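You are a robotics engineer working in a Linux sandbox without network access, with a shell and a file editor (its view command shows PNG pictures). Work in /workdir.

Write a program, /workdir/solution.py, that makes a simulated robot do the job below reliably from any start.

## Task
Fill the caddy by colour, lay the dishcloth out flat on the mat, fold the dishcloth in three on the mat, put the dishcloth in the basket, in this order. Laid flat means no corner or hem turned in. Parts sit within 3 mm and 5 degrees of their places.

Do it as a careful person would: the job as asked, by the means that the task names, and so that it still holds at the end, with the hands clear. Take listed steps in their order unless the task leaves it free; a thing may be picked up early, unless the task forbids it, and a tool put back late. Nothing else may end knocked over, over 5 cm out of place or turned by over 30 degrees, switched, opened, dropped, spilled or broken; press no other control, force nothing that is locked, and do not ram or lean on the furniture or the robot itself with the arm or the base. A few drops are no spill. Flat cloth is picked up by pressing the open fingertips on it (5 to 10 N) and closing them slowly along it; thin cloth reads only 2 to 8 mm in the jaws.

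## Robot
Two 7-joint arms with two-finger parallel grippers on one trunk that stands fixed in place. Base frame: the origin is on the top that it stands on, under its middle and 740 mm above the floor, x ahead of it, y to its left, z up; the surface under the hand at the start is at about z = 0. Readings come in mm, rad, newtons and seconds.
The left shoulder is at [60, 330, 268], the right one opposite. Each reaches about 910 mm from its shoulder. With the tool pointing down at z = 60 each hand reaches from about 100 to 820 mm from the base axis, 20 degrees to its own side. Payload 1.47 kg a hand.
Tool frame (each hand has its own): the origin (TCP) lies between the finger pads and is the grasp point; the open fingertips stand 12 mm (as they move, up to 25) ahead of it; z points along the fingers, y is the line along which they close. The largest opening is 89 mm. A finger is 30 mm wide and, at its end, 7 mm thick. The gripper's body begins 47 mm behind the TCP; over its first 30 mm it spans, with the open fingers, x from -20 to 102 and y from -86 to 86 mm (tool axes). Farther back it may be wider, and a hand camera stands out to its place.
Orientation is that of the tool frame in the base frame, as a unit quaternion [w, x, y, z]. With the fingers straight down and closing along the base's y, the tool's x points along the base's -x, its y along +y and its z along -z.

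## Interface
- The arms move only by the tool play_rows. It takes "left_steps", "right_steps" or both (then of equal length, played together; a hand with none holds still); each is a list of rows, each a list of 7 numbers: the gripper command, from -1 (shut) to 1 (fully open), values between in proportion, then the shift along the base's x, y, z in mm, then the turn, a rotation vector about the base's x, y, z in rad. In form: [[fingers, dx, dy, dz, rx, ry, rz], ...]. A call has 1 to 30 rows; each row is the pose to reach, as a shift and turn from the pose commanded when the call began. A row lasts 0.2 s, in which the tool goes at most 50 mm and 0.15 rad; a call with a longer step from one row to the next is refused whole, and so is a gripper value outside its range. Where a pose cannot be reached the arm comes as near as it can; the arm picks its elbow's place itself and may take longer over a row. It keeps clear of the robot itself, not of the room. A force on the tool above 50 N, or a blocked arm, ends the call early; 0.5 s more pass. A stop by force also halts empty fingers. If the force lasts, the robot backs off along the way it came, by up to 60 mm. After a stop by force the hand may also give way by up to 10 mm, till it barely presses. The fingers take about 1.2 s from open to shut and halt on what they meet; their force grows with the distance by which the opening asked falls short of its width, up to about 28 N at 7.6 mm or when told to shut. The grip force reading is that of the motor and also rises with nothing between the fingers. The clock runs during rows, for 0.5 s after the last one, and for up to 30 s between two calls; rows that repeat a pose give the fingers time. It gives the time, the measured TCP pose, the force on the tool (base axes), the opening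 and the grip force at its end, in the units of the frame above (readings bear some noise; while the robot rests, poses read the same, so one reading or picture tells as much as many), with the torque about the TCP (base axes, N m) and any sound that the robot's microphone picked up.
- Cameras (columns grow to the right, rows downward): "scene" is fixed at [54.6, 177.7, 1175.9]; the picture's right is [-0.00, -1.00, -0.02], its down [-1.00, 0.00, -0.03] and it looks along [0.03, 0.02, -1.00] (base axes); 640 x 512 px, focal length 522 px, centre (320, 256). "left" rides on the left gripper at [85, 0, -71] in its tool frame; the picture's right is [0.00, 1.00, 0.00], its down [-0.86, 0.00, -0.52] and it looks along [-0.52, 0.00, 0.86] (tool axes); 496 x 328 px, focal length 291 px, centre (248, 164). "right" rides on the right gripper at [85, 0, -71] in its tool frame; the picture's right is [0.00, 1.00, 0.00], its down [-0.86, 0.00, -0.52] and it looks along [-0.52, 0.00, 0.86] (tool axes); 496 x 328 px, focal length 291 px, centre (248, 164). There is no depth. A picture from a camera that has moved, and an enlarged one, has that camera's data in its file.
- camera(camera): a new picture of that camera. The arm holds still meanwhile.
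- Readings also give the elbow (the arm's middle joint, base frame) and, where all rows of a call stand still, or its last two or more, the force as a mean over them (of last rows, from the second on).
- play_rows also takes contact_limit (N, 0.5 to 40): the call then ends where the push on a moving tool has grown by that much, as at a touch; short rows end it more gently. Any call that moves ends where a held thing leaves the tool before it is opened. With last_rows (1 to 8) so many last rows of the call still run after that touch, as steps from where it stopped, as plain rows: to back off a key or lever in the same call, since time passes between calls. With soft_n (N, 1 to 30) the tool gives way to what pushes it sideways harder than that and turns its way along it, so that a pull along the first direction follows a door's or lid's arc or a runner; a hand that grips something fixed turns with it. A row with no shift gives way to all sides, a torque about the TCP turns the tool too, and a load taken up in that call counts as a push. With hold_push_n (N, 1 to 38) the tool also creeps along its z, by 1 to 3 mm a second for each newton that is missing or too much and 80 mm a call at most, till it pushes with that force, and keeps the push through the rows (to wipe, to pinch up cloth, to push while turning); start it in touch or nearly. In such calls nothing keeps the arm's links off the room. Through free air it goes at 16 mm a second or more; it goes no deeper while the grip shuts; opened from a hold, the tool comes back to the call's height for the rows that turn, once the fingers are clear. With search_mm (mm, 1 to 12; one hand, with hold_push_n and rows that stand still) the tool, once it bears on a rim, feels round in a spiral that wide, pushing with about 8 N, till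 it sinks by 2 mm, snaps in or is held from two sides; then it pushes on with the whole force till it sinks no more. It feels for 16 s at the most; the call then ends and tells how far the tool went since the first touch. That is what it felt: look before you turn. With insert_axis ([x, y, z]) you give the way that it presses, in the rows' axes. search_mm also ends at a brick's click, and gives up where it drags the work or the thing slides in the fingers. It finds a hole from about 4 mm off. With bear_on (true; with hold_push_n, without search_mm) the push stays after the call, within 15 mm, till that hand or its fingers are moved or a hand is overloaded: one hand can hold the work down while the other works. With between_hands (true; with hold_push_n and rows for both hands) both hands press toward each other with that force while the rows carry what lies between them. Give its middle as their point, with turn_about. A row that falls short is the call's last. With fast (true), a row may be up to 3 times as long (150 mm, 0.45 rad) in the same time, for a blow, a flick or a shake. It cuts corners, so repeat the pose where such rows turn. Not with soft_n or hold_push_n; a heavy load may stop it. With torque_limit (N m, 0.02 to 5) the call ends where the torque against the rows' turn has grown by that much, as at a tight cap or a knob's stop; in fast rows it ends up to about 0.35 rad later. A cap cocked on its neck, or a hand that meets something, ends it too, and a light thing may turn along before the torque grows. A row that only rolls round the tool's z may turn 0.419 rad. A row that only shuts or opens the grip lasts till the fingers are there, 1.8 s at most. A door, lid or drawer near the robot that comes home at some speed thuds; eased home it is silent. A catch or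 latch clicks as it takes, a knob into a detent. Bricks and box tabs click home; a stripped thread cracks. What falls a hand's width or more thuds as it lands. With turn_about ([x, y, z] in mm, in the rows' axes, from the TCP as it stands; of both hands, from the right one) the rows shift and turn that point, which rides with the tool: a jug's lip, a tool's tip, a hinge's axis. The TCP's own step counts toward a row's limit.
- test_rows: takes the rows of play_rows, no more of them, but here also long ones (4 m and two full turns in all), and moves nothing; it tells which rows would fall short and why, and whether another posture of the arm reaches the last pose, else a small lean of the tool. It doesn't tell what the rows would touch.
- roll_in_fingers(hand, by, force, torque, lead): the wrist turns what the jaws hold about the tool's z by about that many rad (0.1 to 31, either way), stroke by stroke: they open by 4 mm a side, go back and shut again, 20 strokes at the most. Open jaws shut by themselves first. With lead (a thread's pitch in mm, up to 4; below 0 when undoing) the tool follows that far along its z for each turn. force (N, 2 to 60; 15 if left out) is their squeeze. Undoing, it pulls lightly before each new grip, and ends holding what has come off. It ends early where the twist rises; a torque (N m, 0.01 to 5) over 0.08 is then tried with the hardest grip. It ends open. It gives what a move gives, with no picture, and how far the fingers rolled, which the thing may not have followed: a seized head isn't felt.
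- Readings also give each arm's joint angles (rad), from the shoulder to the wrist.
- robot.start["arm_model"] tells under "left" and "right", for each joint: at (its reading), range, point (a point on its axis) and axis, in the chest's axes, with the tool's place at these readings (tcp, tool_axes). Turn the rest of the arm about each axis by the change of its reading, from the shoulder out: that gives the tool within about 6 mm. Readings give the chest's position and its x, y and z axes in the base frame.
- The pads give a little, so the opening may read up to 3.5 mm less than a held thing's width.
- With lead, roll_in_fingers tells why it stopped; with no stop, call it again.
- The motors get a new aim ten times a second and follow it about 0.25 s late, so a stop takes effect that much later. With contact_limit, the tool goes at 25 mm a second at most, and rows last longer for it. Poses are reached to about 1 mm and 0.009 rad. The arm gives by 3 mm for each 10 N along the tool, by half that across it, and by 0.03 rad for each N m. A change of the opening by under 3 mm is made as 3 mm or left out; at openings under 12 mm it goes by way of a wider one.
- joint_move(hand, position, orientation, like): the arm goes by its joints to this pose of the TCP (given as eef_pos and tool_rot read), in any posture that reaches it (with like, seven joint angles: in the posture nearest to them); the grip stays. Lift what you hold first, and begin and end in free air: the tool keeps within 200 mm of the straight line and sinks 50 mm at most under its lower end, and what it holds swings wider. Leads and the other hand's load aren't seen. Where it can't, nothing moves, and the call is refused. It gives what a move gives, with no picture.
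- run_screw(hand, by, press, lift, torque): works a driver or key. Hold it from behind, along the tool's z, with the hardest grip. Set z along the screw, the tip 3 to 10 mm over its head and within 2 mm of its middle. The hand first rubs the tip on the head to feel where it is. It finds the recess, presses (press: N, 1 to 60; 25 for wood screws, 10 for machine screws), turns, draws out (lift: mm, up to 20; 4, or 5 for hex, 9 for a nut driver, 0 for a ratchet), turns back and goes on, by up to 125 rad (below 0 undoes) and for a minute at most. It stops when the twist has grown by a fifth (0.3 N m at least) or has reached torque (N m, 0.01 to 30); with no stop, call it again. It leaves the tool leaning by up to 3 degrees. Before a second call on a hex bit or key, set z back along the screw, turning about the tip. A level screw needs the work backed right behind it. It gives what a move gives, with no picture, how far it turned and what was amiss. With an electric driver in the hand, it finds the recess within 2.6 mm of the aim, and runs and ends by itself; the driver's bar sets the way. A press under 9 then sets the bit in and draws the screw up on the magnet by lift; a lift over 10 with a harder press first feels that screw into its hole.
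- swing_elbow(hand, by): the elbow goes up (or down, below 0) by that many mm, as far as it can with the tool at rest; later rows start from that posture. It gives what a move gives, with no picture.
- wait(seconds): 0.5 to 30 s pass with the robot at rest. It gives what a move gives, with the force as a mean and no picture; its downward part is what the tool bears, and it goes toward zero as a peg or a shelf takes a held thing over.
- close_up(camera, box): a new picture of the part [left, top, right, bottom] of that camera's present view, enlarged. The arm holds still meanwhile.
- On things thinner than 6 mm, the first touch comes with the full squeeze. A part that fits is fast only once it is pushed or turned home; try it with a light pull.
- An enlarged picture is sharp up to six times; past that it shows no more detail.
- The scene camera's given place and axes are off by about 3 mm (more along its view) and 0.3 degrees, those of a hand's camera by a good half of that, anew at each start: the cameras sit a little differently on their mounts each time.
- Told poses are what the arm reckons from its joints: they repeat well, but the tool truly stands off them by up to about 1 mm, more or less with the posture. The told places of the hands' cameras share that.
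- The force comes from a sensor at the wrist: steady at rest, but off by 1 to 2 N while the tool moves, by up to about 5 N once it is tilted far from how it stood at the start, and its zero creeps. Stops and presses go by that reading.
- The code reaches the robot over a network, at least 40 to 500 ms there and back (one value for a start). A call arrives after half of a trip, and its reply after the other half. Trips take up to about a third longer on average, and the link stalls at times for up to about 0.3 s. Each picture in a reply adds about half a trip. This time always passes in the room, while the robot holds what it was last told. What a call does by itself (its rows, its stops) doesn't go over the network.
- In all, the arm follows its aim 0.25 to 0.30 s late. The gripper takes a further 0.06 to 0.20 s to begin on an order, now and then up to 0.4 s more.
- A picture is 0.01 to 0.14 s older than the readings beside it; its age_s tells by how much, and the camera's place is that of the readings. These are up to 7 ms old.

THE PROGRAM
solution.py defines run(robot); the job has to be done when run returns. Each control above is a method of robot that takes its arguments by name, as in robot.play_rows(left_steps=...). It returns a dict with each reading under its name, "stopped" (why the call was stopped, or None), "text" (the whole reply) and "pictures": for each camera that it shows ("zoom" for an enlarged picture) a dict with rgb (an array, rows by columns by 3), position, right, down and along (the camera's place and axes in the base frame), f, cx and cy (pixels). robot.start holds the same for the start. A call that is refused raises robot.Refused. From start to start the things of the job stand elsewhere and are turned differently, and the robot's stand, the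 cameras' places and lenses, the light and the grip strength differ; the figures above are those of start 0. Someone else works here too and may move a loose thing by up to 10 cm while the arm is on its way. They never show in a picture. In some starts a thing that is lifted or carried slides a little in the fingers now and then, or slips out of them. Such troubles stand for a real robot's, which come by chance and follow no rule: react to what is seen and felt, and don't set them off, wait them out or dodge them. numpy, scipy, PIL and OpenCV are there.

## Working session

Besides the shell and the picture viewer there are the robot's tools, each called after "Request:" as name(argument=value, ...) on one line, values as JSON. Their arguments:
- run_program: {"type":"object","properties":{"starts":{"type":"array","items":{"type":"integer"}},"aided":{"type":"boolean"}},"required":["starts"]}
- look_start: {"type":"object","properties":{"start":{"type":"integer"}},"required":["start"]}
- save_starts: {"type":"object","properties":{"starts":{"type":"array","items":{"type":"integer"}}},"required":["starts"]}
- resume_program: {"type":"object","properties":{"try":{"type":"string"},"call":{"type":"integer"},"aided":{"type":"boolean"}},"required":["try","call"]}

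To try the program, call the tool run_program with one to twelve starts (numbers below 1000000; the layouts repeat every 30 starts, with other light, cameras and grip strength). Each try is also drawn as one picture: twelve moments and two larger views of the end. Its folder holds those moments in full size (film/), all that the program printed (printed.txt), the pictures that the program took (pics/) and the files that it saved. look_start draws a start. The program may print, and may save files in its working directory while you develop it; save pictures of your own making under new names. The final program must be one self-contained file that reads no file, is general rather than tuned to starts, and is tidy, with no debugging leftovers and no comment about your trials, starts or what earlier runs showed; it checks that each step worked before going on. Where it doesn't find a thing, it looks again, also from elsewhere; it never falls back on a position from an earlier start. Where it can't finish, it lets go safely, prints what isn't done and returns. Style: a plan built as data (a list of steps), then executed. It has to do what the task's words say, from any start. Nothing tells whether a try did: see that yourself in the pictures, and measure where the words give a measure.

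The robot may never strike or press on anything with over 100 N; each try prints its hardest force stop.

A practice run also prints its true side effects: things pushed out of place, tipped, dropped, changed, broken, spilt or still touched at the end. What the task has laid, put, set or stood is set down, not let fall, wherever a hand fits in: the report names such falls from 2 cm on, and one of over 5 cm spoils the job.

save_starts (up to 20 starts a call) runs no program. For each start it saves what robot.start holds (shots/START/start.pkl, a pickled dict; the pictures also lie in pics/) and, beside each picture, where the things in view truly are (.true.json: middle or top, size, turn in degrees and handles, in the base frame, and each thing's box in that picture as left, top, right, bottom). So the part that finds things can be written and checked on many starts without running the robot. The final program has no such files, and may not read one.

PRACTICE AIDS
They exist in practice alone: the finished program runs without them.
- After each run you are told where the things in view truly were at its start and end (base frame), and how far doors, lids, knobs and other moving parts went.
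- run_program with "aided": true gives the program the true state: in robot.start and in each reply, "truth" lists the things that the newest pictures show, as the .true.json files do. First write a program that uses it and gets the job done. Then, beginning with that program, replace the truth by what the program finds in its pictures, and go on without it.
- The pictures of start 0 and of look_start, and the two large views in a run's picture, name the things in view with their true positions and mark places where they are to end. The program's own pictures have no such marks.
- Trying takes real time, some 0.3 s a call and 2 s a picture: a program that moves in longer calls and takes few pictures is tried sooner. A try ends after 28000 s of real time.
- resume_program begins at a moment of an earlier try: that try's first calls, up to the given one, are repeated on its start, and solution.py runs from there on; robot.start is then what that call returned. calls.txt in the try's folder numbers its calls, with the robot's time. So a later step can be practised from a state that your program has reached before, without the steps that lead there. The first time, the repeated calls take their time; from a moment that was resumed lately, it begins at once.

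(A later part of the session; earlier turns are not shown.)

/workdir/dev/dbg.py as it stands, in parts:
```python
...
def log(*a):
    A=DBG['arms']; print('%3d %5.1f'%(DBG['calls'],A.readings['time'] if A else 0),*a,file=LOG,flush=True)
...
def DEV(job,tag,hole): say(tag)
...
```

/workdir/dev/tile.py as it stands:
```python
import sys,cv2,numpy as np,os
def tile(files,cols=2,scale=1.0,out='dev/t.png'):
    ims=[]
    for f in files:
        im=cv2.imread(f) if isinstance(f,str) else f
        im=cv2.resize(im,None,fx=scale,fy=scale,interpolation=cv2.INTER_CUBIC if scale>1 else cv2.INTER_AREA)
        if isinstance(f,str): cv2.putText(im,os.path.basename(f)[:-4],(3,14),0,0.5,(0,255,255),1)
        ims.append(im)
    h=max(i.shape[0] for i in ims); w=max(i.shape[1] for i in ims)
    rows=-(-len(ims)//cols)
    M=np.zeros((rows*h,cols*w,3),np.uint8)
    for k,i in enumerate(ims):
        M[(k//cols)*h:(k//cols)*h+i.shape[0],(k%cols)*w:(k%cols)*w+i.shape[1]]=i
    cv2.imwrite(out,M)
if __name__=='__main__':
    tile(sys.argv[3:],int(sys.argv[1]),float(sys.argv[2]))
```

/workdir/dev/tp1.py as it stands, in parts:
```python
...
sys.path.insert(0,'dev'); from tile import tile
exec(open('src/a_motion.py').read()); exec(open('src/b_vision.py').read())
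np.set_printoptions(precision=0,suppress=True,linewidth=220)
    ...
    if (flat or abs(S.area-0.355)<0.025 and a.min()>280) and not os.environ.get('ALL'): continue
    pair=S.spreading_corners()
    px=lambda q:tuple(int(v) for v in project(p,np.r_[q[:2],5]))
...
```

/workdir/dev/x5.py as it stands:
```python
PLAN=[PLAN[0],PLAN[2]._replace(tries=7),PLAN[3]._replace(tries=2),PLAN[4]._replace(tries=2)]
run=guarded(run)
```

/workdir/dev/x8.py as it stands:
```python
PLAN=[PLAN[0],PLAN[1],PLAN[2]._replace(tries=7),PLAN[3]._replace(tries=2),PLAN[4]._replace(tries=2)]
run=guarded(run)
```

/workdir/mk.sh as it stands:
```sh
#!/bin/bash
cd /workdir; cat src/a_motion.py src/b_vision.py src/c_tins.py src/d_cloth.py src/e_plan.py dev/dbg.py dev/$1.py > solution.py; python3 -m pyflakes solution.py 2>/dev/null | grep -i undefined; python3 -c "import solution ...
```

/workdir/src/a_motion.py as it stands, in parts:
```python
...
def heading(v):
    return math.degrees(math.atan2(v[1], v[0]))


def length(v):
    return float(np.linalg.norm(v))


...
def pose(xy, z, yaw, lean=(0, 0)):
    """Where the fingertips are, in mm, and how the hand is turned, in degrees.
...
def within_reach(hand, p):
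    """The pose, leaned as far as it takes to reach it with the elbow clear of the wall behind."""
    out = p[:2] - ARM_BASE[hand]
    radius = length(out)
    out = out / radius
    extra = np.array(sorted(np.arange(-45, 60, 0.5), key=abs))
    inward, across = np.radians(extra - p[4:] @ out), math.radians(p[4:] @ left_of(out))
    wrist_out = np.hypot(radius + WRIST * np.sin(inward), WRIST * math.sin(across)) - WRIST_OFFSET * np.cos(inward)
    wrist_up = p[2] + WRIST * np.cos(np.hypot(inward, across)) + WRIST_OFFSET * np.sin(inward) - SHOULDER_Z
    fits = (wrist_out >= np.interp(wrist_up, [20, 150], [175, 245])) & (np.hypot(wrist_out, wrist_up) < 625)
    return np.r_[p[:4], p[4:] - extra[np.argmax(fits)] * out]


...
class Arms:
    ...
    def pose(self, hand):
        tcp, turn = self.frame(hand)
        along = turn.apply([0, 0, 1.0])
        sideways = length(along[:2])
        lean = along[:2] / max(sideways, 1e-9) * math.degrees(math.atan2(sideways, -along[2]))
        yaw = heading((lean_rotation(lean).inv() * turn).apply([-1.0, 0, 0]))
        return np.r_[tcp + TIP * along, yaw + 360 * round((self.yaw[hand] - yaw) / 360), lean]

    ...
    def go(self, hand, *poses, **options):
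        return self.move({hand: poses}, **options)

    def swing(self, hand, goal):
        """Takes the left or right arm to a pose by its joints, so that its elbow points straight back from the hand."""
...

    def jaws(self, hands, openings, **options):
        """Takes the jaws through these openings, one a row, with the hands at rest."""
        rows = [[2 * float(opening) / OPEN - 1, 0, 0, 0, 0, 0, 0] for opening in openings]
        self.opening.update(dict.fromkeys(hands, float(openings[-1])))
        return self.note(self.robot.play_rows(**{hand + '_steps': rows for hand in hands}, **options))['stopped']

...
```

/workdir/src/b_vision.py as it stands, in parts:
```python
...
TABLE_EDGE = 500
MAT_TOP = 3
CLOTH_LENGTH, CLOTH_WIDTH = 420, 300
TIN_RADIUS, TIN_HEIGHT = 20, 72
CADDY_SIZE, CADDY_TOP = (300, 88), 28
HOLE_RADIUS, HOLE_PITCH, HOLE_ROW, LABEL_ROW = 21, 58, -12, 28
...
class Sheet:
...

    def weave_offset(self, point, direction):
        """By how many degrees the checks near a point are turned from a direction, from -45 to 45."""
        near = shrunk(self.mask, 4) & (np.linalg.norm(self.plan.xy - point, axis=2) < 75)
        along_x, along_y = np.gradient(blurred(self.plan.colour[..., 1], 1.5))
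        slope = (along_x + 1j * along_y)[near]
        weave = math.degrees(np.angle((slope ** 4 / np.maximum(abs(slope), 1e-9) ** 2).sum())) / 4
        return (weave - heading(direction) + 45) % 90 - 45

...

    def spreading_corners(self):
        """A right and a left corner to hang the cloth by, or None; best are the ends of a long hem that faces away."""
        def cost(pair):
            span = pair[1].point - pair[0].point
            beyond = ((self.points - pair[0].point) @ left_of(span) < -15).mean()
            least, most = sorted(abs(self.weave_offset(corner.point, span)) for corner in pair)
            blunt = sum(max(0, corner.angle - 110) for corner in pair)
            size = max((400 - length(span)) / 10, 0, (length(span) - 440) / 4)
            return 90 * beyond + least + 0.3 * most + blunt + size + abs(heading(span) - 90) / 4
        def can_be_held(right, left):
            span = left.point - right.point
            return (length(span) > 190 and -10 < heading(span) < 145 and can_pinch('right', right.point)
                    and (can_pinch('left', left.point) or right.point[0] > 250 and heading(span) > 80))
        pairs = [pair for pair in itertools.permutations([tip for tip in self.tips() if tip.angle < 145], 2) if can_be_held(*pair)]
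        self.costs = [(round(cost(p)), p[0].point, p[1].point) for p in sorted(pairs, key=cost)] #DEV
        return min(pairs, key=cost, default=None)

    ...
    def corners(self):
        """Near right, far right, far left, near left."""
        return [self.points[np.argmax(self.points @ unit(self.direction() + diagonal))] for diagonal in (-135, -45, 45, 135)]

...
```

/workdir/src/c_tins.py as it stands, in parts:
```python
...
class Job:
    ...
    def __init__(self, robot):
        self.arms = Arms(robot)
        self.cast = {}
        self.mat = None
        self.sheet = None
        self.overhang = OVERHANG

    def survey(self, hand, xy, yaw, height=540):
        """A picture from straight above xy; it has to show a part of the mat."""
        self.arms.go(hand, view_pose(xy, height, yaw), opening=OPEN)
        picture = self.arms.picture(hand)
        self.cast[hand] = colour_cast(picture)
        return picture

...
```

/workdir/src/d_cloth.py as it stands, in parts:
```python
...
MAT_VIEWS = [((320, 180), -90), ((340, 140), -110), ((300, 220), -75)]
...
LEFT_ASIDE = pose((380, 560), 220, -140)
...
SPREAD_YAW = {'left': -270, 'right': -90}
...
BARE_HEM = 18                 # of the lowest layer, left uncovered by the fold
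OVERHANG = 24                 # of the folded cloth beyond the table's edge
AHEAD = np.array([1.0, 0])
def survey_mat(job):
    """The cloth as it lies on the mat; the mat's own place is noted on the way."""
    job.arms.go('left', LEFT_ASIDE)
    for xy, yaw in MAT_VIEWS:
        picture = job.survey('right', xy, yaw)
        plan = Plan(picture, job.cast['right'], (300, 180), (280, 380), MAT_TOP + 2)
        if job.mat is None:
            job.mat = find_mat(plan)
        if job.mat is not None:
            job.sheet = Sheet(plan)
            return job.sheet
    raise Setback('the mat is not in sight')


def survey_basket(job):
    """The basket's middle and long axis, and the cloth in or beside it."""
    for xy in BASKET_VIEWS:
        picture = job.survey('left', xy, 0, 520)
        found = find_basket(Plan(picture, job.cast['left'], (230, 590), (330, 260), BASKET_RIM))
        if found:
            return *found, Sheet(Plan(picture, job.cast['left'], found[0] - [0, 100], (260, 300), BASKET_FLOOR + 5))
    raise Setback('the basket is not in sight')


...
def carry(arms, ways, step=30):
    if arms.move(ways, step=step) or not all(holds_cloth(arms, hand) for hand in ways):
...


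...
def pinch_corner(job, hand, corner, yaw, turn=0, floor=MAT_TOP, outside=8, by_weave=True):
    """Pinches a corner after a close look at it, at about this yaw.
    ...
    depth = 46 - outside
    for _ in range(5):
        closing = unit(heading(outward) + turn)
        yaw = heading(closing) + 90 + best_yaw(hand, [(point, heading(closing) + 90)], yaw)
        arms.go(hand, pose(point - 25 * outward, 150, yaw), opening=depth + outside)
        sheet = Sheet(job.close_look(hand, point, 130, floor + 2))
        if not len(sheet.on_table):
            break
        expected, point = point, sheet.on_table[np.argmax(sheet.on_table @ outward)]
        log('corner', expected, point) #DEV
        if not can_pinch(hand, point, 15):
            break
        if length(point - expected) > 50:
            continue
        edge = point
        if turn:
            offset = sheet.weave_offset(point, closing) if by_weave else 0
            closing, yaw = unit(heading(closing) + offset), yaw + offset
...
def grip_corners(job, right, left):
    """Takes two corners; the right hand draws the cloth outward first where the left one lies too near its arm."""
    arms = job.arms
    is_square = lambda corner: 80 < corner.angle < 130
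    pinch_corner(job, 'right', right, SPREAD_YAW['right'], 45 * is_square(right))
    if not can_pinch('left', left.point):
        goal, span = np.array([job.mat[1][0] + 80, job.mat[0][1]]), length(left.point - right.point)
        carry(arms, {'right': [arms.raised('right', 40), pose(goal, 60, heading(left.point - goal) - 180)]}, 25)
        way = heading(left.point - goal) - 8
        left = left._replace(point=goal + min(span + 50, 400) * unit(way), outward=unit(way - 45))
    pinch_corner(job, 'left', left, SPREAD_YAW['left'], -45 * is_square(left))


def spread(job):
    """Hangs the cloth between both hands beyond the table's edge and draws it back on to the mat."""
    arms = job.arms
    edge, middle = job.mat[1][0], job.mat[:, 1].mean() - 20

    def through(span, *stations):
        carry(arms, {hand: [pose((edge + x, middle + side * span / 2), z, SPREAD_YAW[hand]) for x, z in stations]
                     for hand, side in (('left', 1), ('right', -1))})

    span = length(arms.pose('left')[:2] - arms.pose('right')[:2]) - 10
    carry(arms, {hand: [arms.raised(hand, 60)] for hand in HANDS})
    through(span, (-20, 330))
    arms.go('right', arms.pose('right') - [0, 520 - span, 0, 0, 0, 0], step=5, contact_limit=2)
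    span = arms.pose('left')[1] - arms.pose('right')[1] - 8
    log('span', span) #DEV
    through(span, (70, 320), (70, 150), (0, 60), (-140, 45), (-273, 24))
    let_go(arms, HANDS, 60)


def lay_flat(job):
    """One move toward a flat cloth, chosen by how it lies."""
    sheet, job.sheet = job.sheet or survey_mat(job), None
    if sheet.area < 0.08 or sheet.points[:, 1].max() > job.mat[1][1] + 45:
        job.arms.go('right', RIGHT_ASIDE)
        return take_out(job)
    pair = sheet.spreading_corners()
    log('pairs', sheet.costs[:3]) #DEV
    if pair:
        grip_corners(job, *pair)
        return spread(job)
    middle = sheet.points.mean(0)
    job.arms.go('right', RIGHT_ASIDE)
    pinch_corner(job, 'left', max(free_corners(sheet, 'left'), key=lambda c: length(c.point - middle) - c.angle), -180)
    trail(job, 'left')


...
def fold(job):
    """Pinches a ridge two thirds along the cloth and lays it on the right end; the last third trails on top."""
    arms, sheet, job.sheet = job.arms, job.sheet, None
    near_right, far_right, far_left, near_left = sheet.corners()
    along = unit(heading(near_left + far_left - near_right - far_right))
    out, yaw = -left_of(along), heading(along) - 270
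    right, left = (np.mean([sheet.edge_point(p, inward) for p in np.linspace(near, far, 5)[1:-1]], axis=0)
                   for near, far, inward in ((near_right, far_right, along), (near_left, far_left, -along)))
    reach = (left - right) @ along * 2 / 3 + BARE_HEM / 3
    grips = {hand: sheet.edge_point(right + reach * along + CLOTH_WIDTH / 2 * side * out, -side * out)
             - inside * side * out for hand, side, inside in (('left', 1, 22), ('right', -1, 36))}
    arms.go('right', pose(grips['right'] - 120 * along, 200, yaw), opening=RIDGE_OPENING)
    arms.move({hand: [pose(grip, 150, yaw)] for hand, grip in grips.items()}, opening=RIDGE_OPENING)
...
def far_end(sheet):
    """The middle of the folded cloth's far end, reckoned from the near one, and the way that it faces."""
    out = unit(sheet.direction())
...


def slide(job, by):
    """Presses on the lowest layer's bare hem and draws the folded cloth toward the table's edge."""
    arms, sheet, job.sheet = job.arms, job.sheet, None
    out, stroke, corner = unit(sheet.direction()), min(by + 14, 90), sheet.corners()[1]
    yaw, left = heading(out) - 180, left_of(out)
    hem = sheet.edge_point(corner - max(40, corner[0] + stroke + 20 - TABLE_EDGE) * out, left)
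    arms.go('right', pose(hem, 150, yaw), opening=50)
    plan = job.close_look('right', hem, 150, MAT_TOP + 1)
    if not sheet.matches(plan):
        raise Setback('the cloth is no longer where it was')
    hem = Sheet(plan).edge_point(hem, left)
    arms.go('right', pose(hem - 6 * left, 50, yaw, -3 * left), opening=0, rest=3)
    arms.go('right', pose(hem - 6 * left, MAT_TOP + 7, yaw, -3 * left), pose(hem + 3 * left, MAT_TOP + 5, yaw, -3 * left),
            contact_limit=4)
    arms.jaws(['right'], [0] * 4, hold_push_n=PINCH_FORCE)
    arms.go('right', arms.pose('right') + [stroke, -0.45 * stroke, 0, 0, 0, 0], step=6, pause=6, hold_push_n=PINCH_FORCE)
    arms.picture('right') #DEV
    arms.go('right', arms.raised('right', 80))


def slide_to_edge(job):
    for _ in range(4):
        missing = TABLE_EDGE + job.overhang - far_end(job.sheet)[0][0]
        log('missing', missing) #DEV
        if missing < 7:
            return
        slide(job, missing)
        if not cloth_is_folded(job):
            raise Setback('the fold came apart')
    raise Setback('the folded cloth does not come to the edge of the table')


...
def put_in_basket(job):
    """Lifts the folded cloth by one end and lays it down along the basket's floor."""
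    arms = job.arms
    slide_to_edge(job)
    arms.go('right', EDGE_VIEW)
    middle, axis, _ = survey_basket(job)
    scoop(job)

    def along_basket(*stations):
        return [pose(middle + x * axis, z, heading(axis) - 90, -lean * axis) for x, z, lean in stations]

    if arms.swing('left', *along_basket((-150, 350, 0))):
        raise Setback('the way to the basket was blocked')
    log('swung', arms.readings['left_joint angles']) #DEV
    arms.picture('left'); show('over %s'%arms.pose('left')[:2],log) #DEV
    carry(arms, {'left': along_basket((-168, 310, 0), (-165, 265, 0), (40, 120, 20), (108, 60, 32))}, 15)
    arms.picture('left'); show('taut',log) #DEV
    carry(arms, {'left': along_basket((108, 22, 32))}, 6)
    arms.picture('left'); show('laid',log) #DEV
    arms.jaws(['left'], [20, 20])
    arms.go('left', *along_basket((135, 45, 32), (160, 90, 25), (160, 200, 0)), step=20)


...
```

View /workdir/dev/t.png

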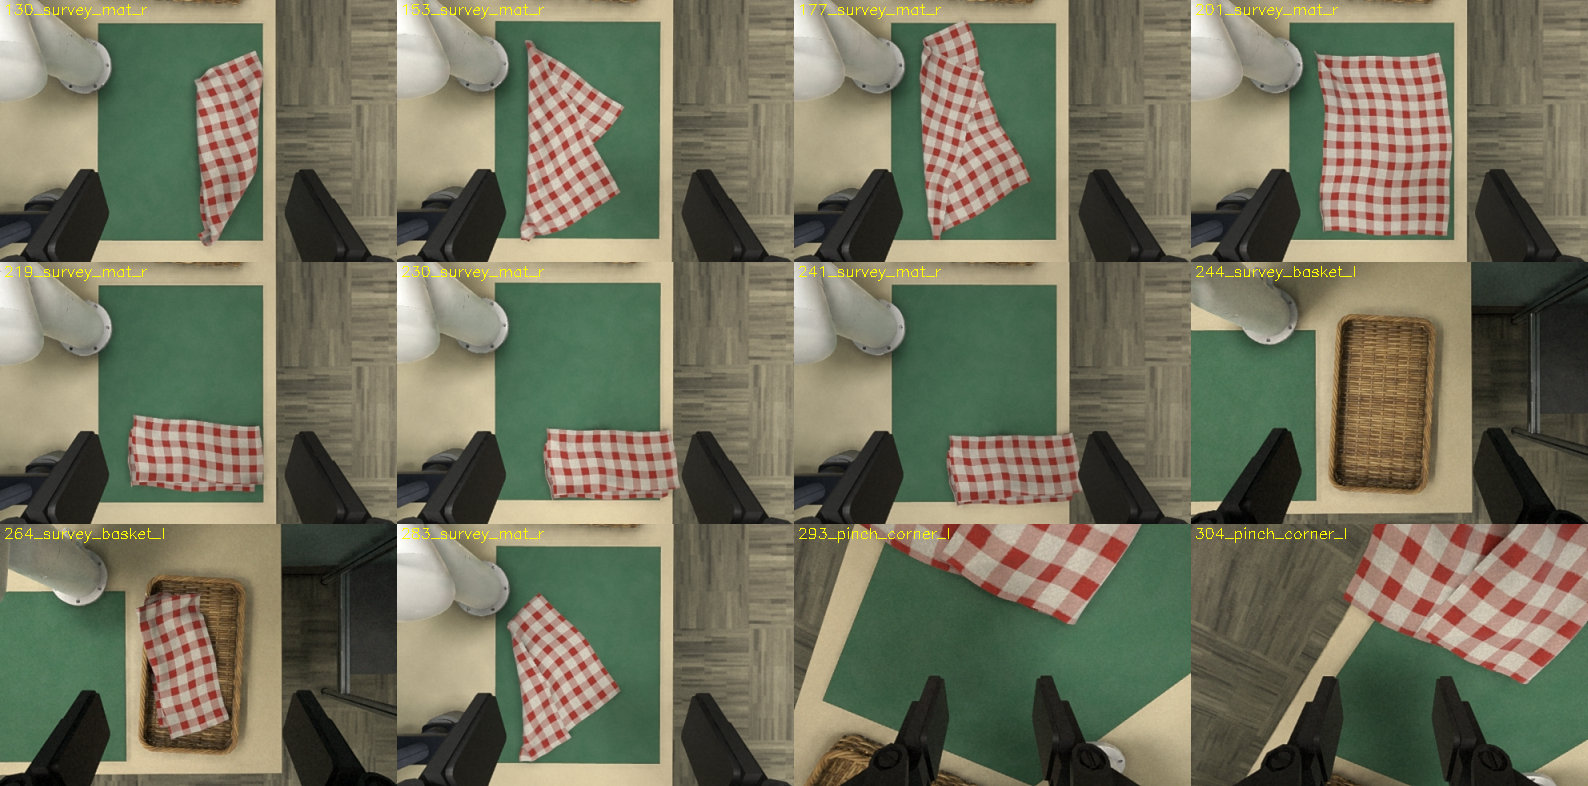

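```bash
cd /workdir; for s in 1 3 5 12; do echo == $s; grep -n "missing\|hems\|edge \|scooped\|pic .*slide" runs/047_start$s/log.txt | cut -c1-190; done; grep -h -A14 "missing" runs/047_start3/log.txt | head -40 | cut -c1-170
```

```text
== 1
260:212 452.2 hems [np.float64(-22.0), np.float64(-1.0)]
272:219 467.9 missing 62.55033127025757
274:221 472.1 pic 221_slide_r [[173, 132, 11], [171, -27, 19], [448, -43, 4], [458, 106, 8]] [159 278 149 286] open 0.39 top 27.0
279:226 484.9 pic 226_slide_r [[210, 96, 11], [226, -63, 19], [475, -58, 1], [492, 93, 5]] [160 250 152 282] open 0.38 top 24.0
285:230 490.9 missing 17.631294962640197
287:232 494.9 pic 232_slide_r [[210, 96, 11], [226, -63, 19], [475, -57, 1], [492, 93, 5]] [160 250 151 282] open 0.38 top 24.0
292:237 505.3 pic 237_slide_r [[223, 84, 11], [244, -74, 19], [493, -61, 1], [505, 89, 2]] [160 250 150 282] open 0.38 top 24.0
298:241 511.3 missing 2.046642371919347
304:246 528.9 edge [500.1   7. ] [522.    7.2] 0.43078723549842834
309:250 541.7 scooped 3.2 [522.    7.2] 0
== 3
192:166 329.4 hems [np.float64(-6.0), np.float64(-6.0)]
204:173 344.4 missing 60.38928127416432
206:175 349.1 pic 175_slide_r [[458, 135, 19], [449, -12, 10], [158, -19, 9], [171, 114, 31]] [148 291 135 288] open 0.37 top 33.0
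211:180 361.6 pic 180_slide_r [[511, 115, 0], [516, -34, -2], [226, -57, 9], [229, 77, 29]] [149 291 136 286] open 0.37 top 33.0
217:184 368.2 missing 2.087899934274901
223:189 385.3 edge [500.1  34.5] [521.9  36. ] 4.085616588592529
228:193 397.9 scooped 3.6 [521.9  36. ] 4
== 5
191:166 309.3 hems [np.float64(-8.000000000000057), np.float64(-23.0)]
203:173 324.7 missing 73.95424206800237
205:175 328.5 pic 175_slide_r [[445, 134, 23], [457, -11, 6], [166, -35, 10], [164, 93, 28]] [146 292 129 284] open 0.38 top 28.0
210:181 342.5 pic 181_slide_r [[511, 107, 12], [520, -39, -25], [246, -81, 8], [233, 46, 27]] [151 279 129 285] open 0.37 top 27.0
216:185 348.3 missing 1.3384370040423619
222:190 365.9 edge [502.8  27.3] [522.7  29.7] 6.911227226257324
227:194 378.5 scooped 3.5 [522.7  29.7] 7
401:321 686.2 hems [np.float64(-18.0), np.float64(2.0)]
413:328 700.4 missing 70.35359731743335
415:330 704.3 pic 330_slide_r [[174, 116, 37], [157, -14, 11], [446, -39, 4], [454, 107, 8]] [134 290 146 282] open 0.37 top 37.0
420:335 717.2 pic 335_slide_r [[198, 92, 37], [192, -39, 13], [482, -50, 1], [475, 98, 8]] [133 290 148 279] open 0.37 top 37.0
426:339 723.0 missing 40.82493386539926
428:341 726.9 pic 341_slide_r [[198, 92, 37], [192, -39, 13], [482, -50, 1], [475, 98, 8]] [133 290 148 279] open 0.37 top 37.0
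433:346 738.3 pic 346_slide_r [[223, 70, 37], [223, -61, 13], [511, -60, -4], [499, 87, 6]] [133 289 148 278] open 0.36 top 37.0
439:350 744.3 missing 10.175561038120577
441:352 748.1 pic 352_slide_r [[223, 70, 37], [223, -61, 13], [511, -60, -4], [499, 87, 6]] [133 289 148 278] open 0.36 top 37.0
446:357 757.8 pic 357_slide_r [[223, 70, 37], [223, -61, 13], [511, -60, -4], [499, 87, 6]] [133 289 148 278] open 0.36 top 37.0
452:361 763.6 missing 10.29260254777023
454:363 767.5 pic 363_slide_r [[223, 70, 37], [223, -61, 13], [511, -60, -4], [499, 87, 6]] [133 289 148 278] open 0.36 top 37.0
459:368 777.0 pic 368_slide_r [[228, 65, 37], [230, -66, 13], [514, -62, -10], [505, 86, 4]] [133 285 149 280] open 0.37 top 37.0
== 12
173 344.4 missing 60.38928127416432
174 349.1 move right [ 404.8  -11.4  149.8 -177.8    0.3    0.1] F [-0.1  0.5  0.2] gap 50.0 q 0.82 0.06 -0.08 2.14 0.00 0.95 0.70
175 349.1 pic 175_slide_r [[458, 135, 19], [449, -12, 10], [158, -19, 9], [171, 114, 31]] [148 291 135 288] open 0.37 top 33.0
176 351.3 move right [ 406.3  -20.8   50.8 -177.9   -0.1   -2.9] F [ 0.1  0.5 -0.2] gap 0.0 q 0.89 0.24 -0.15 2.21 0.00 0.72 0.71
177 354.0 move right [ 406.2  -11.     7.6 -177.9    0.2   -3.3] F [ 0.2  0.5 -0.6] gap 0.0 q 0.90 0.36 -0.13 2.20 0.01 0.62 0.73
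178 355.4 jaws right [ 406.3  -11.     3.9 -177.9    0.2   -3.2] F [-1.3 -1.6  7.7] gap 0.0 {'hold_push_n': 7}
179 361.6 move right [ 478.   -41.7    3.7 -177.6   -0.2   -3. ] F [-4.9  2.   8.2] gap 0.0 q 0.76 0.46 -0.14 2.05 0.04 0.67 0.56
180 361.6 pic 180_slide_r [[511, 115, 0], [516, -34, -2], [226, -57, 9], [229, 77, 29]] [149 291 136 286] open 0.37 top 33.0
181 362.9 move right [ 479.3  -45.7   79.7 -177.9    0.2   -3.3] F [ 0.   0.4 -0.6] gap 0.0 q 0.77 0.30 -0.16 2.03 0.00 0.84 0.58
182 364.6 move left [ 379.4  560.2  220.6 -140.2    0.1   -0.1] F [-0.1  0.1 -0.2] gap 30.4 q 0.53 -0.54 -0.99 2.24 -0.46 1.25 0.47
183 368.2 move right [319.6 157.1 414.7 -90.1  -0.1  31. ] F [ 0.4  0.7 -0.6] gap 88.8 q 0.87 -0.12 0.08 1.76 0.36 1.07 -0.72
184 368.2 pic 184_survey_mat_r [[511, 115, 0], [515, -34, -3], [225, -57, 9], [229, 77, 29]] [149 291 136 286] open 0.37 top 33.0
184 368.2 ([271, 278, 281, 135, 147, 156, 531], 0.32) [[511, 115, 0], [515, -34, -3], [225, -57, 9], [229, 77, 29]] [149 291 136 286] open 0.37 top 33.0
184 368.2 missing 2.087899934274901
185 374.5 move right [ 520.7 -110.1  258.7 -270.2   -0.3   10.2] F [ 0.3  0.3 -0.8] gap 88.8 q 0.44 0.05 -0.08 1.84 0.18 1.20 1.88
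186 379.4 move left [253.7 590.3 393.8   0.1 -30.7   0.1] F [-0.2  0.3 -0.5] gap 88.8 q 0.03 -0.16 -0.59 1.66 -0.40 2.07 2.50
187 379.4 pic 187_survey_basket_l [[511, 115, 0], [515, -34, -3], [225, -57, 9], [229, 77, 29]] [149 291 136 286] open 0.37 top 33.0
188 385.3 move left [491.   33.5 149.2 -86.   -0.2   0.2] F [-0.3  0.9 -0.3] gap 88.8 q 0.80 0.24 -0.21 1.91 0.06 1.00 2.20
189 385.3 pic 189_scoop_l [[511, 115, 0], [515, -34, -3], [225, -57, 9], [229, 77, 29]] [149 291 136 286] open 0.37 top 33.0
189 385.3 edge [500.1  34.5] [521.9  36. ] 4.085616588592529
190 387.9 move left [488.2  34.   40.2 -85.7 -42.   -2.7] F [-0.1  0.7 -0.7] gap 88.8 q 0.49 1.00 -0.10 1.06 0.40 1.76 1.98
191 394.3 move left [456.1  31.3  32.  -85.9 -41.7  -3. ] F [-0.4  0.7 -0.4] gap 88.8 q 0.53 0.88 -0.10 1.31 0.41 1.63 1.96
192 397.9 move left [493.6  34.7  11.4 -86.1 -38.   -3. ] F [-0.4  0.2  0.4] gap 3.6 q 0.51 0.98 -0.11 1.17 0.39 1.61 1.95
193 397.9 pic 193_scoop_l [[517, 112, 13], [513, -32, 19], [226, -57, 10], [233, 75, 29]] [144 288 134 287] open 0.36 top 35.0
193 397.9 scooped 3.6 [521.9  36. ] 4
194 400.9 move left [415.   28.1  89.9 -85.8  -0.    0.3] F [ 0.2  0.7 -0.5] gap 3.6 q 0.92 0.15 -0.21 2.21 0.04 0.79 2.32
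195 400.9 pic 195_scoop_r [[412, 108, 112], [439, -36, 102], [226, -57, 10], [234, 75, 29]] [147 233 134 199] open 0.26 top 117.0
195 400.9 lifted [[412, 108, 112], [439, -36, 102], [226, -57, 10], [234, 75, 29]] [147 233 134 199] open 0.26 top 117.0
```

```bash
cd /workdir; python3 dev/tile.py 4 0.8 runs/047_start1/*slide_r.png runs/047_start3/*slide_r.png runs/047_start5/{175,181,330,335,341,346}_slide_r.png 2>&1 | tail -1; grep -h -B5 -A0 "pic .*slide" runs/047_start5/log.txt runs/047_start1/log.txt | grep "hold_push\|jaws\|move right.*  [0-9]\.[0-9] -1" | cut -c1-130
```

```text
177 333.5 move right [ 392.5  -15.6    7.9 -176.8    0.2   -3. ] F [0.  0.  0.3] gap 0.0 q 0.82 0.32 -0.05 2.26 -0.04 0.60 0.76
178 334.9 jaws right [ 392.6  -15.2    4.  -176.7    0.2   -2.7] F [-2.5 -1.1  9.2] gap 0.0 {'hold_push_n': 7}
180 342.5 move right [ 481.1  -54.4    3.8 -176.6   -0.    -2.8] F [-3.5  2.2  6.5] gap 0.0 q 0.67 0.44 -0.07 2.08 -0.01 0.65 0.55
332 709.1 move right [ 394.8  -34.9    7.5 -181.9   -0.2   -3.1] F [ 0.2 -0.4  0.6] gap 0.0 q 0.75 0.29 -0.02 2.29 -0.06 0.59 0.82
333 710.6 jaws right [ 395.3  -35.2    4.  -181.8   -0.2   -3. ] F [-3.8 -2.   9.8] gap 0.0 {'hold_push_n': 7}
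334 717.2 move right [ 478.6  -73.5    2.4 -181.8   -0.5   -3. ] F [-4.3  1.2  6.8] gap 0.0 q 0.61 0.42 -0.04 2.12 -0.04 0.64 0.63
343 731.7 move right [ 425.2  -51.     7.2 -180.2    0.3   -3. ] F [ 0.1 -0.3  0.6] gap 0.0 q 0.60 0.33 0.07 2.25 -0.12 0.60 0.76
344 733.2 jaws right [ 425.6  -50.9    3.8 -180.2    0.3   -2.9] F [-1.1 -1.5  8.1] gap 0.0 {'hold_push_n': 7}
345 738.3 move right [ 480.4  -76.4    1.6 -180.     0.1   -2.9] F [ 0.1 -0.6  0.5] gap 0.0 q 0.51 0.41 0.04 2.13 -0.11 0.62 0.64
354 753.0 move right [ 454.8  -63.9    7.5 -178.7   -0.1   -3.3] F [ 0.2 -0.4  0.6] gap 0.0 q 0.47 0.37 0.14 2.18 -0.16 0.63 0.71
355 754.5 jaws right [ 454.9  -64.1    3.8 -178.7   -0.1   -3.2] F [-3.5 -2.9 10.1] gap 0.0 {'hold_push_n': 7}
356 757.8 move right [ 478.2  -74.5    2.5 -178.7   -0.2   -3.2] F [-0.3 -0.1  0.3] gap 0.0 q 0.44 0.42 0.13 2.13 -0.16 0.64 0.66
365 772.3 move right [ 455.3  -62.7    8.2 -178.6    0.    -2.7] F [ 0.1 -0.3  0.6] gap 0.0 q 0.40 0.37 0.21 2.18 -0.20 0.63 0.73
366 773.8 jaws right [ 455.5  -62.9    4.  -178.5    0.    -2.7] F [-3.5 -2.7  9.5] gap 0.0 {'hold_push_n': 7}
367 777.0 move right [ 478.1  -71.7    3.8 -178.3   -0.1   -2.5] F [-4.1  1.7  6.9] gap 0.0 q 0.37 0.42 0.20 2.13 -0.20 0.64 0.68
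223 477.2 move right [ 401.8  -38.7    8.4 -185.    -0.    -3.3] F [0.5 0.5 0.4] gap 0.0 q 0.84 0.30 -0.12 2.29 -0.02 0.59 0.83
224 478.7 jaws right [ 401.7  -38.9    4.1 -185.2   -0.1   -3.3] F [-3.  -2.8 10.1] gap 0.0 {'hold_push_n': 7}
225 484.9 move right [ 478.7  -72.5    2.9 -185.    -0.1   -3.2] F [-1.   0.1  4.5] gap 0.0 q 0.70 0.42 -0.13 2.12 0.02 0.64 0.65
234 500.0 move right [ 441.6  -60.4    8.7 -180.8   -0.    -3. ] F [0.6 0.3 0.4] gap 0.0 q 0.67 0.34 -0.04 2.22 -0.05 0.61 0.69
235 501.5 jaws right [ 441.8  -60.4    3.9 -180.8    0.1   -2.8] F [-1.6 -1.1  8.8] gap 0.0 {'hold_push_n': 7}
```

View /workdir/dev/t.png

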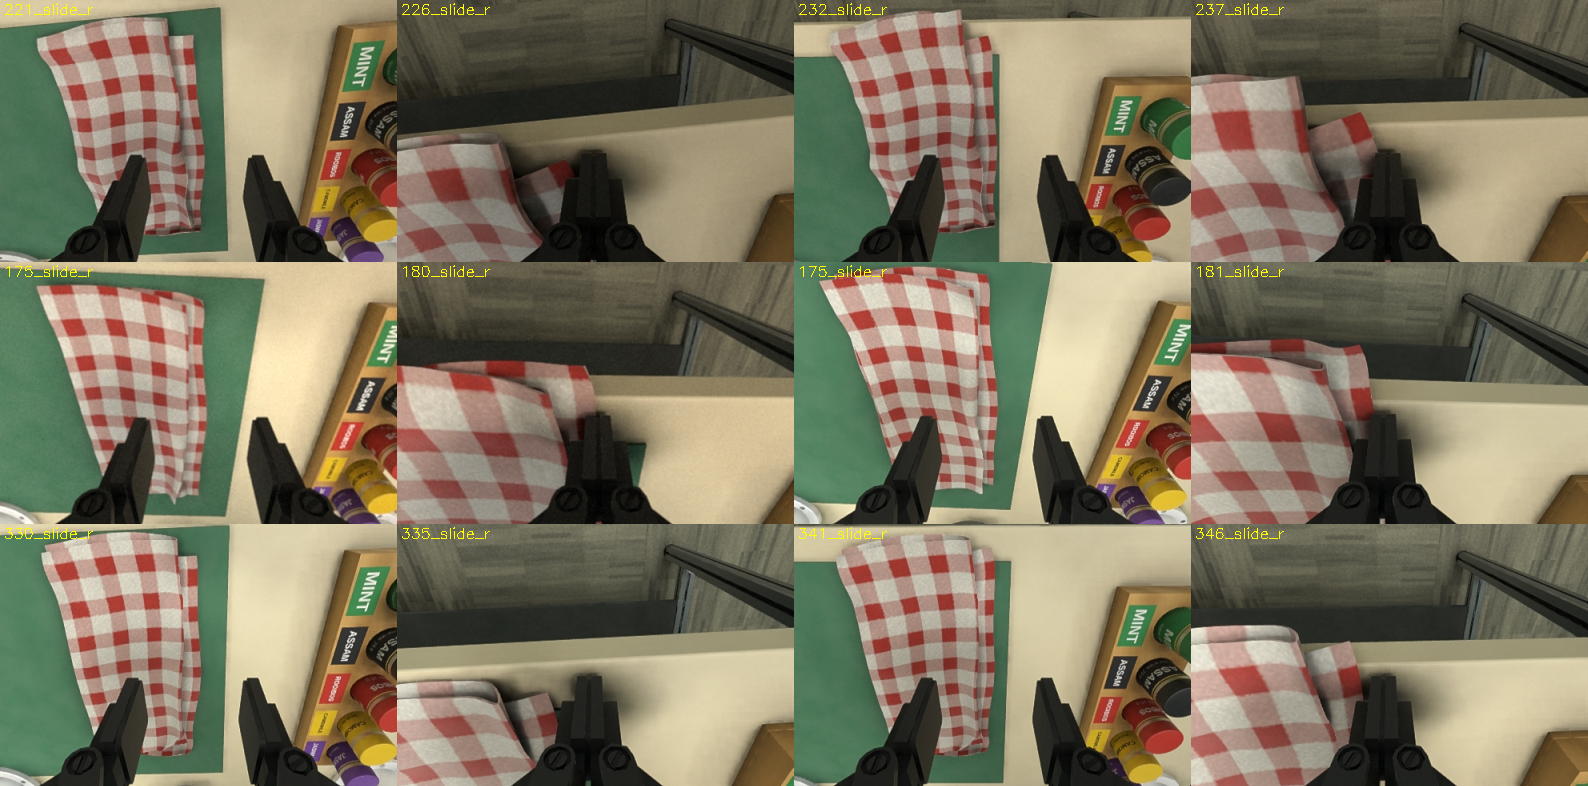

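```bash
cd /workdir; ALL=1 COLS=7 python3 dev/tp1.py runs/047_start12/*survey_mat_r.pkl runs/047_start5/*survey_mat_r.pkl; grep -n "pairs\|span\|corner \[\|missed" runs/047_start12/log.txt | cut -c1-170
```

```text
20
121:116 207.8 corner [324. 572.] [327. 573.]
134:127 242.8 pairs [(46, array([324., 111.]), array([230., 404.])), (53, array([160., -66.]), array([324., 111.])), (88, array([324., 111.]), array([130., 347.]))]
137:129 246.3 corner [324. 111.] [317. 226.]
140:131 248.4 corner [317. 226.] [318. 224.]
149:139 269.1 corner [388.5 257.7] [371. 212.]
161:147 291.0 span 338.6642886916444
172:153 310.3 pairs [(24, array([ 360., -116.]), array([478., 120.])), (88, array([ 360., -116.]), array([173., 331.])), (95, array([ 360., -116.]), array([166., 301.]))]
175:155 313.7 corner [ 360. -116.] [ 360. -120.]
183:162 331.9 corner [478. 120.] [479. 125.]
195:170 351.8 span 256.2939684726265
206:176 369.1 pairs [(44, array([470.,  40.]), array([456., 311.])), (63, array([170.,  12.]), array([470.,  40.])), (114, array([170.,  12.]), array([456., 311.]))]
209:178 372.4 corner [470.  40.] [468.  33.]
217:185 393.4 corner [456. 311.] [457. 313.]
229:193 412.0 span 254.25880979460425
240:199 429.6 pairs [(32, array([462.,  29.]), array([425., 311.])), (43, array([184.,   0.]), array([462.,  29.])), (56, array([462.,  29.]), array([406., 319.]))]
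243:201 433.0 corner [462.  29.] [466.  24.]
251:208 449.6 corner [425. 311.] [429. 316.]
263:216 472.7 span 266.71716776633383
274:222 490.1 pairs [(27, array([470.,  30.]), array([467., 312.])), (45, array([164.,  14.]), array([470.,  30.])), (109, array([164.,  14.]), array([467., 312.]))]
277:224 493.4 corner [470.  30.] [472.  27.]
285:231 510.4 corner [467. 312.] [474. 311.]
297:239 530.0 span 259.17052080363703
308:245 547.2 pairs [(27, array([464.,   1.]), array([464., 286.])), (35, array([169.,   8.]), array([464.,   1.])), (44, array([464.,   1.]), array([446., 298.]))]
311:247 550.5 corner [464.   1.] [467.  -4.]
319:254 571.7 corner [464. 286.] [467. 290.]
331:262 594.5 span 266.86513868546746
```

View /workdir/dev/t.png

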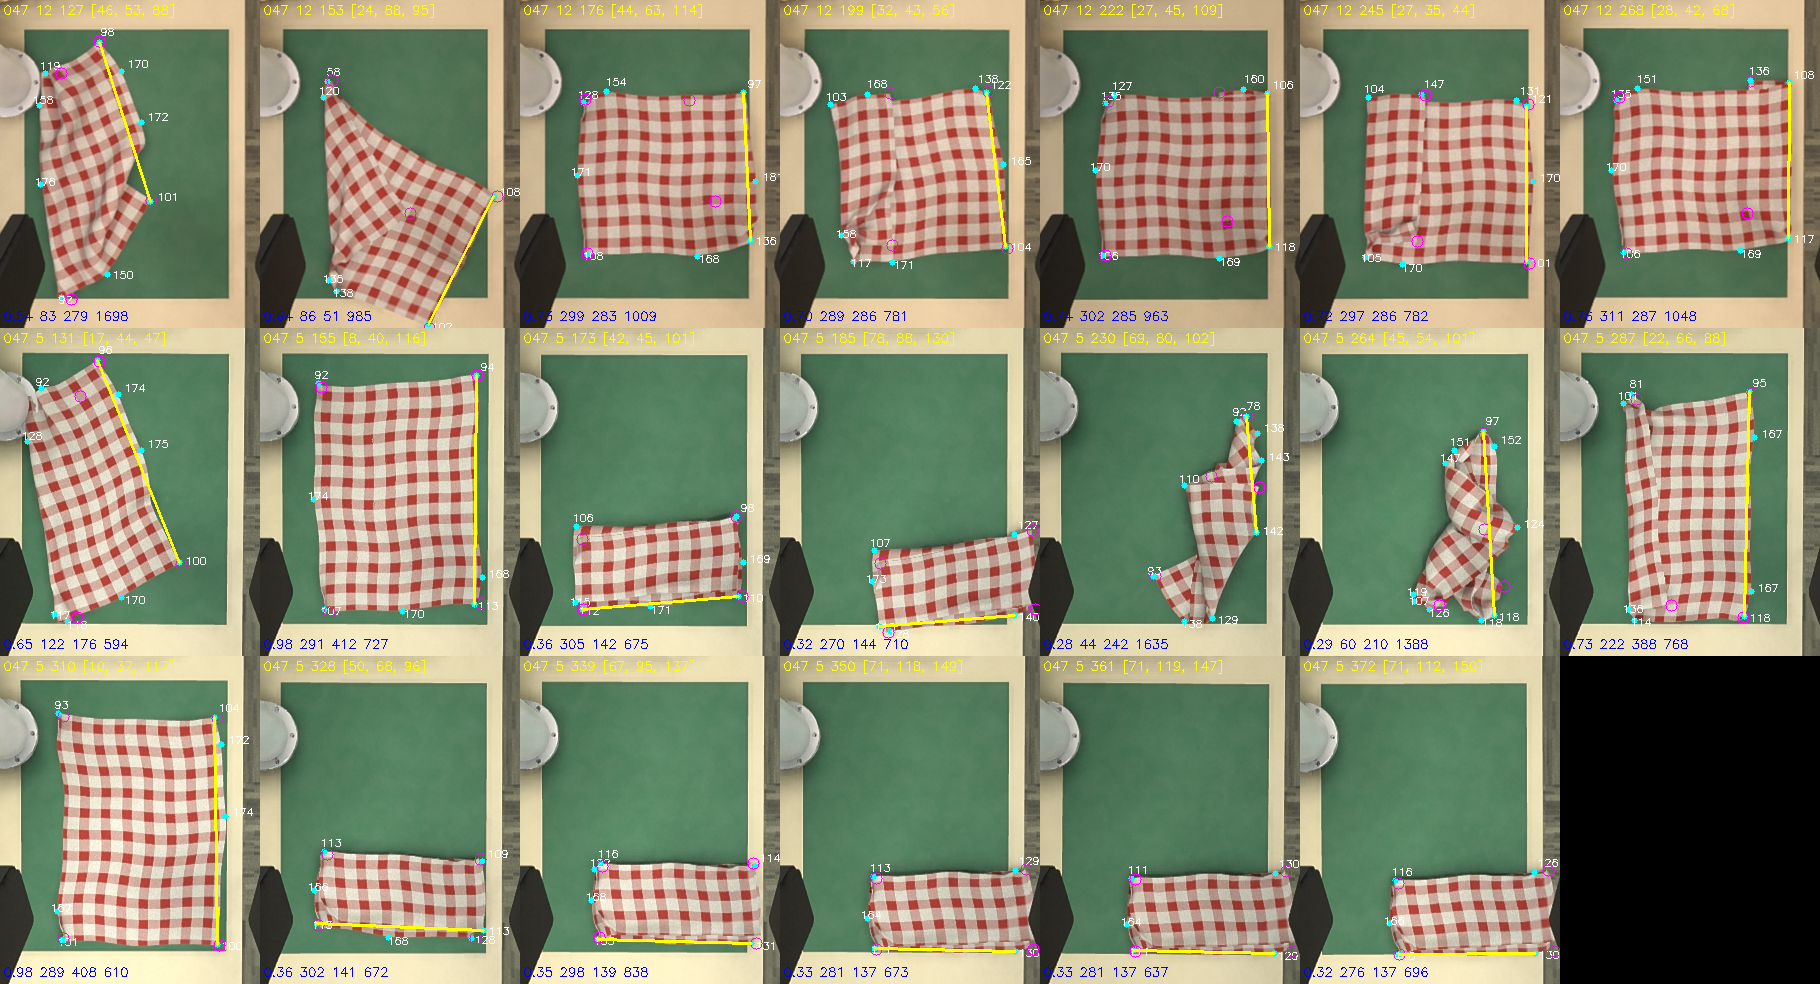

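```bash
cd /workdir; mkdir -p dev/src_047 && cp src/*.py dev/src_047/ && python3 - <<'E'
import re
def sub(f,a,b):
    s=open(f).read(); assert s.count(a)==1,(f,a,s.count(a)); open(f,'w').write(s.replace(a,b))
A,B,C,D='src/a_motion.py','src/b_vision.py','src/c_tins.py','src/d_cloth.py'
sub(A,"""    fits = (wrist_out >= np.interp(wrist_up, [20, 150], [175, 245])) & (np.hypot(wrist_out, wrist_up) < 625)
""","""    nearest = np.interp(wrist_up, [20, 150], [175, np.interp(abs(heading(out)), [60, 72], [245, 110])])
    fits = (wrist_out >= nearest) & (np.hypot(wrist_out, wrist_up) < 625)
""")
sub(A,"""    def jaws(self, hands""","""    def right_elbow(self, hand):
        \"\"\"Brings an elbow that has drifted to one side back over its arm's base.\"\"\"
        if abs(self.readings[hand + '_joint angles'][2]) > 0.4:
            self.swing(hand, self.pose(hand))

    def jaws(self, hands""")
s=open(A).read().replace('right_elbow','centre_elbow'); open(A,'w').write(s)
sub(D,"""    job.arms.go('left', LEFT_ASIDE)
    for xy, yaw in MAT_VIEWS:""","""    job.arms.go('left', LEFT_ASIDE)
    job.arms.centre_elbow('left')
    for xy, yaw in MAT_VIEWS:""")
sub(D,"""        picture = job.survey('left', xy, 0, 520)
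""","""        picture = job.survey('left', xy, 0, 520)
        job.arms.centre_elbow('left')
""")
sub(D,"""        expected, point = point, sheet.on_table[np.argmax(sheet.on_table @ outward)]
""","""        expected, point = point, sheet.tip_near(point, outward)
""")
sub(B,"""    def weave_offset(self""","""    def tip_near(self, point, outward):
        \"\"\"The tip of the cloth that stands out in a direction, in the neighbourhood of a point.\"\"\"
        beyond = np.maximum(np.linalg.norm(self.on_table - point, axis=1) - 15, 0)
        return self.on_table[np.argmax(self.on_table @ outward - 0.4 * beyond)]

    def weave_offset(self""")
sub(B,"""    def spreading_corners(self):
        \"\"\"A right and a left corner to hang the cloth by, or None; best are the ends of a long hem that faces away.\"\"\"
""","""    def spreading_corners(self, tried):
        \"\"\"A right and a left corner to hang the cloth by, or None; best are the ends of a long hem that faces away.

        A short span is shunned where the cloth hangs over the table's edge, or where one has been tried.
        \"\"\"
""")
sub(B,"""            return 90 * beyond + least + 0.3 * most + blunt + size + abs(heading(span) - 90) / 4
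""","""            middle = pair[0].point + span / 2
            shunned = (length(span) < SHORT_SPAN) * (int(middle[0] > TABLE_EDGE - 28) + sum(length(middle - m) < 60 for m in tried))
            return 90 * beyond + least + 0.3 * most + blunt + size + abs(heading(span) - 90) / 4 + 45 * shunned
""")
sub(B,"CLOTH_LENGTH, CLOTH_WIDTH = 420, 300\n","CLOTH_LENGTH, CLOTH_WIDTH = 420, 300\nSHORT_SPAN = 340\n")
sub(C,"        self.overhang = OVERHANG\n","        self.spans_tried = []\n        self.overhang = OVERHANG\n")
sub(D,"""    pair = sheet.spreading_corners()
    log('pairs', sheet.costs[:3]) #DEV
    if pair:
""","""    pair = sheet.spreading_corners(job.spans_tried[-3:])
    log('pairs', sheet.costs[:3]) #DEV
    if pair:
        job.spans_tried.append((pair[0].point + pair[1].point) / 2)
""")
sub(D,"""    pinch_corner(job, 'right', right, SPREAD_YAW['right'], 45 * is_square(right))
""","""    turned = heading(left.point - right.point) - 90
    pinch_corner(job, 'right', right, SPREAD_YAW['right'] + turned, 45 * is_square(right))
""")
sub(D,"""    pinch_corner(job, 'left', left, SPREAD_YAW['left'], -45 * is_square(left))
""","""    pinch_corner(job, 'left', left, SPREAD_YAW['left'] + turned, -45 * is_square(left))
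""")
sub(D,"job.mat[:, 1].mean() - 20","job.mat[:, 1].mean() + 10")
sub(D,"""    through(span, (70, 320), (70, 150), (0, 60), (-140, 45), (-273, 24))
""","""    if span < SHORT_SPAN:
        through(span, (0, 440), (100, 440), (100, 320))
    through(span, (70, 320), (70, 150), (0, 60), (-140, 45), (-273, 24))
""")
sub(D,"OVERHANG = 24 ","OVERHANG = 28 ")
sub(D,"corner[0] + stroke + 20 - TABLE_EDGE) * out","corner[0] + stroke - job.mat[1][0] - 5) * out")
sub(D,"pose(hem + 3 * left, MAT_TOP + 5","pose(hem + 8 * left, MAT_TOP + 5")
sub(D,"""    for _ in range(4):
        missing = TABLE_EDGE + job.overhang - far_end(job.sheet)[0][0]
        log('missing', missing) #DEV
        if missing < 7:
            return
""","""    for enough in (8, 11, 14, 17, 20):
        missing = TABLE_EDGE + job.overhang - far_end(job.sheet)[0][0]
        log('missing', missing) #DEV
        if missing < enough:
            return
""")
sub(D,"""    near_right, far_right, far_left, near_left = sheet.corners()
""","""    job.overhang = OVERHANG
    near_right, far_right, far_left, near_left = sheet.corners()
""")
sub(D,"""    carry(arms, {'left': along_basket((108, 22, 32))}, 6)
""","""    arms.go('left', *along_basket((108, 22, 32)), step=6, contact_limit=6)
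""")
s=open('dev/tp1.py').read().replace('S.spreading_corners()','S.spreading_corners([])'); open('dev/tp1.py','w').write(s)
E
sed -i 's/PLAN\[2\]._replace(tries=7)/PLAN[2]._replace(tries=8)/' dev/x5.py dev/x8.py; ./mk.sh x5
```

```text
(no output)
```

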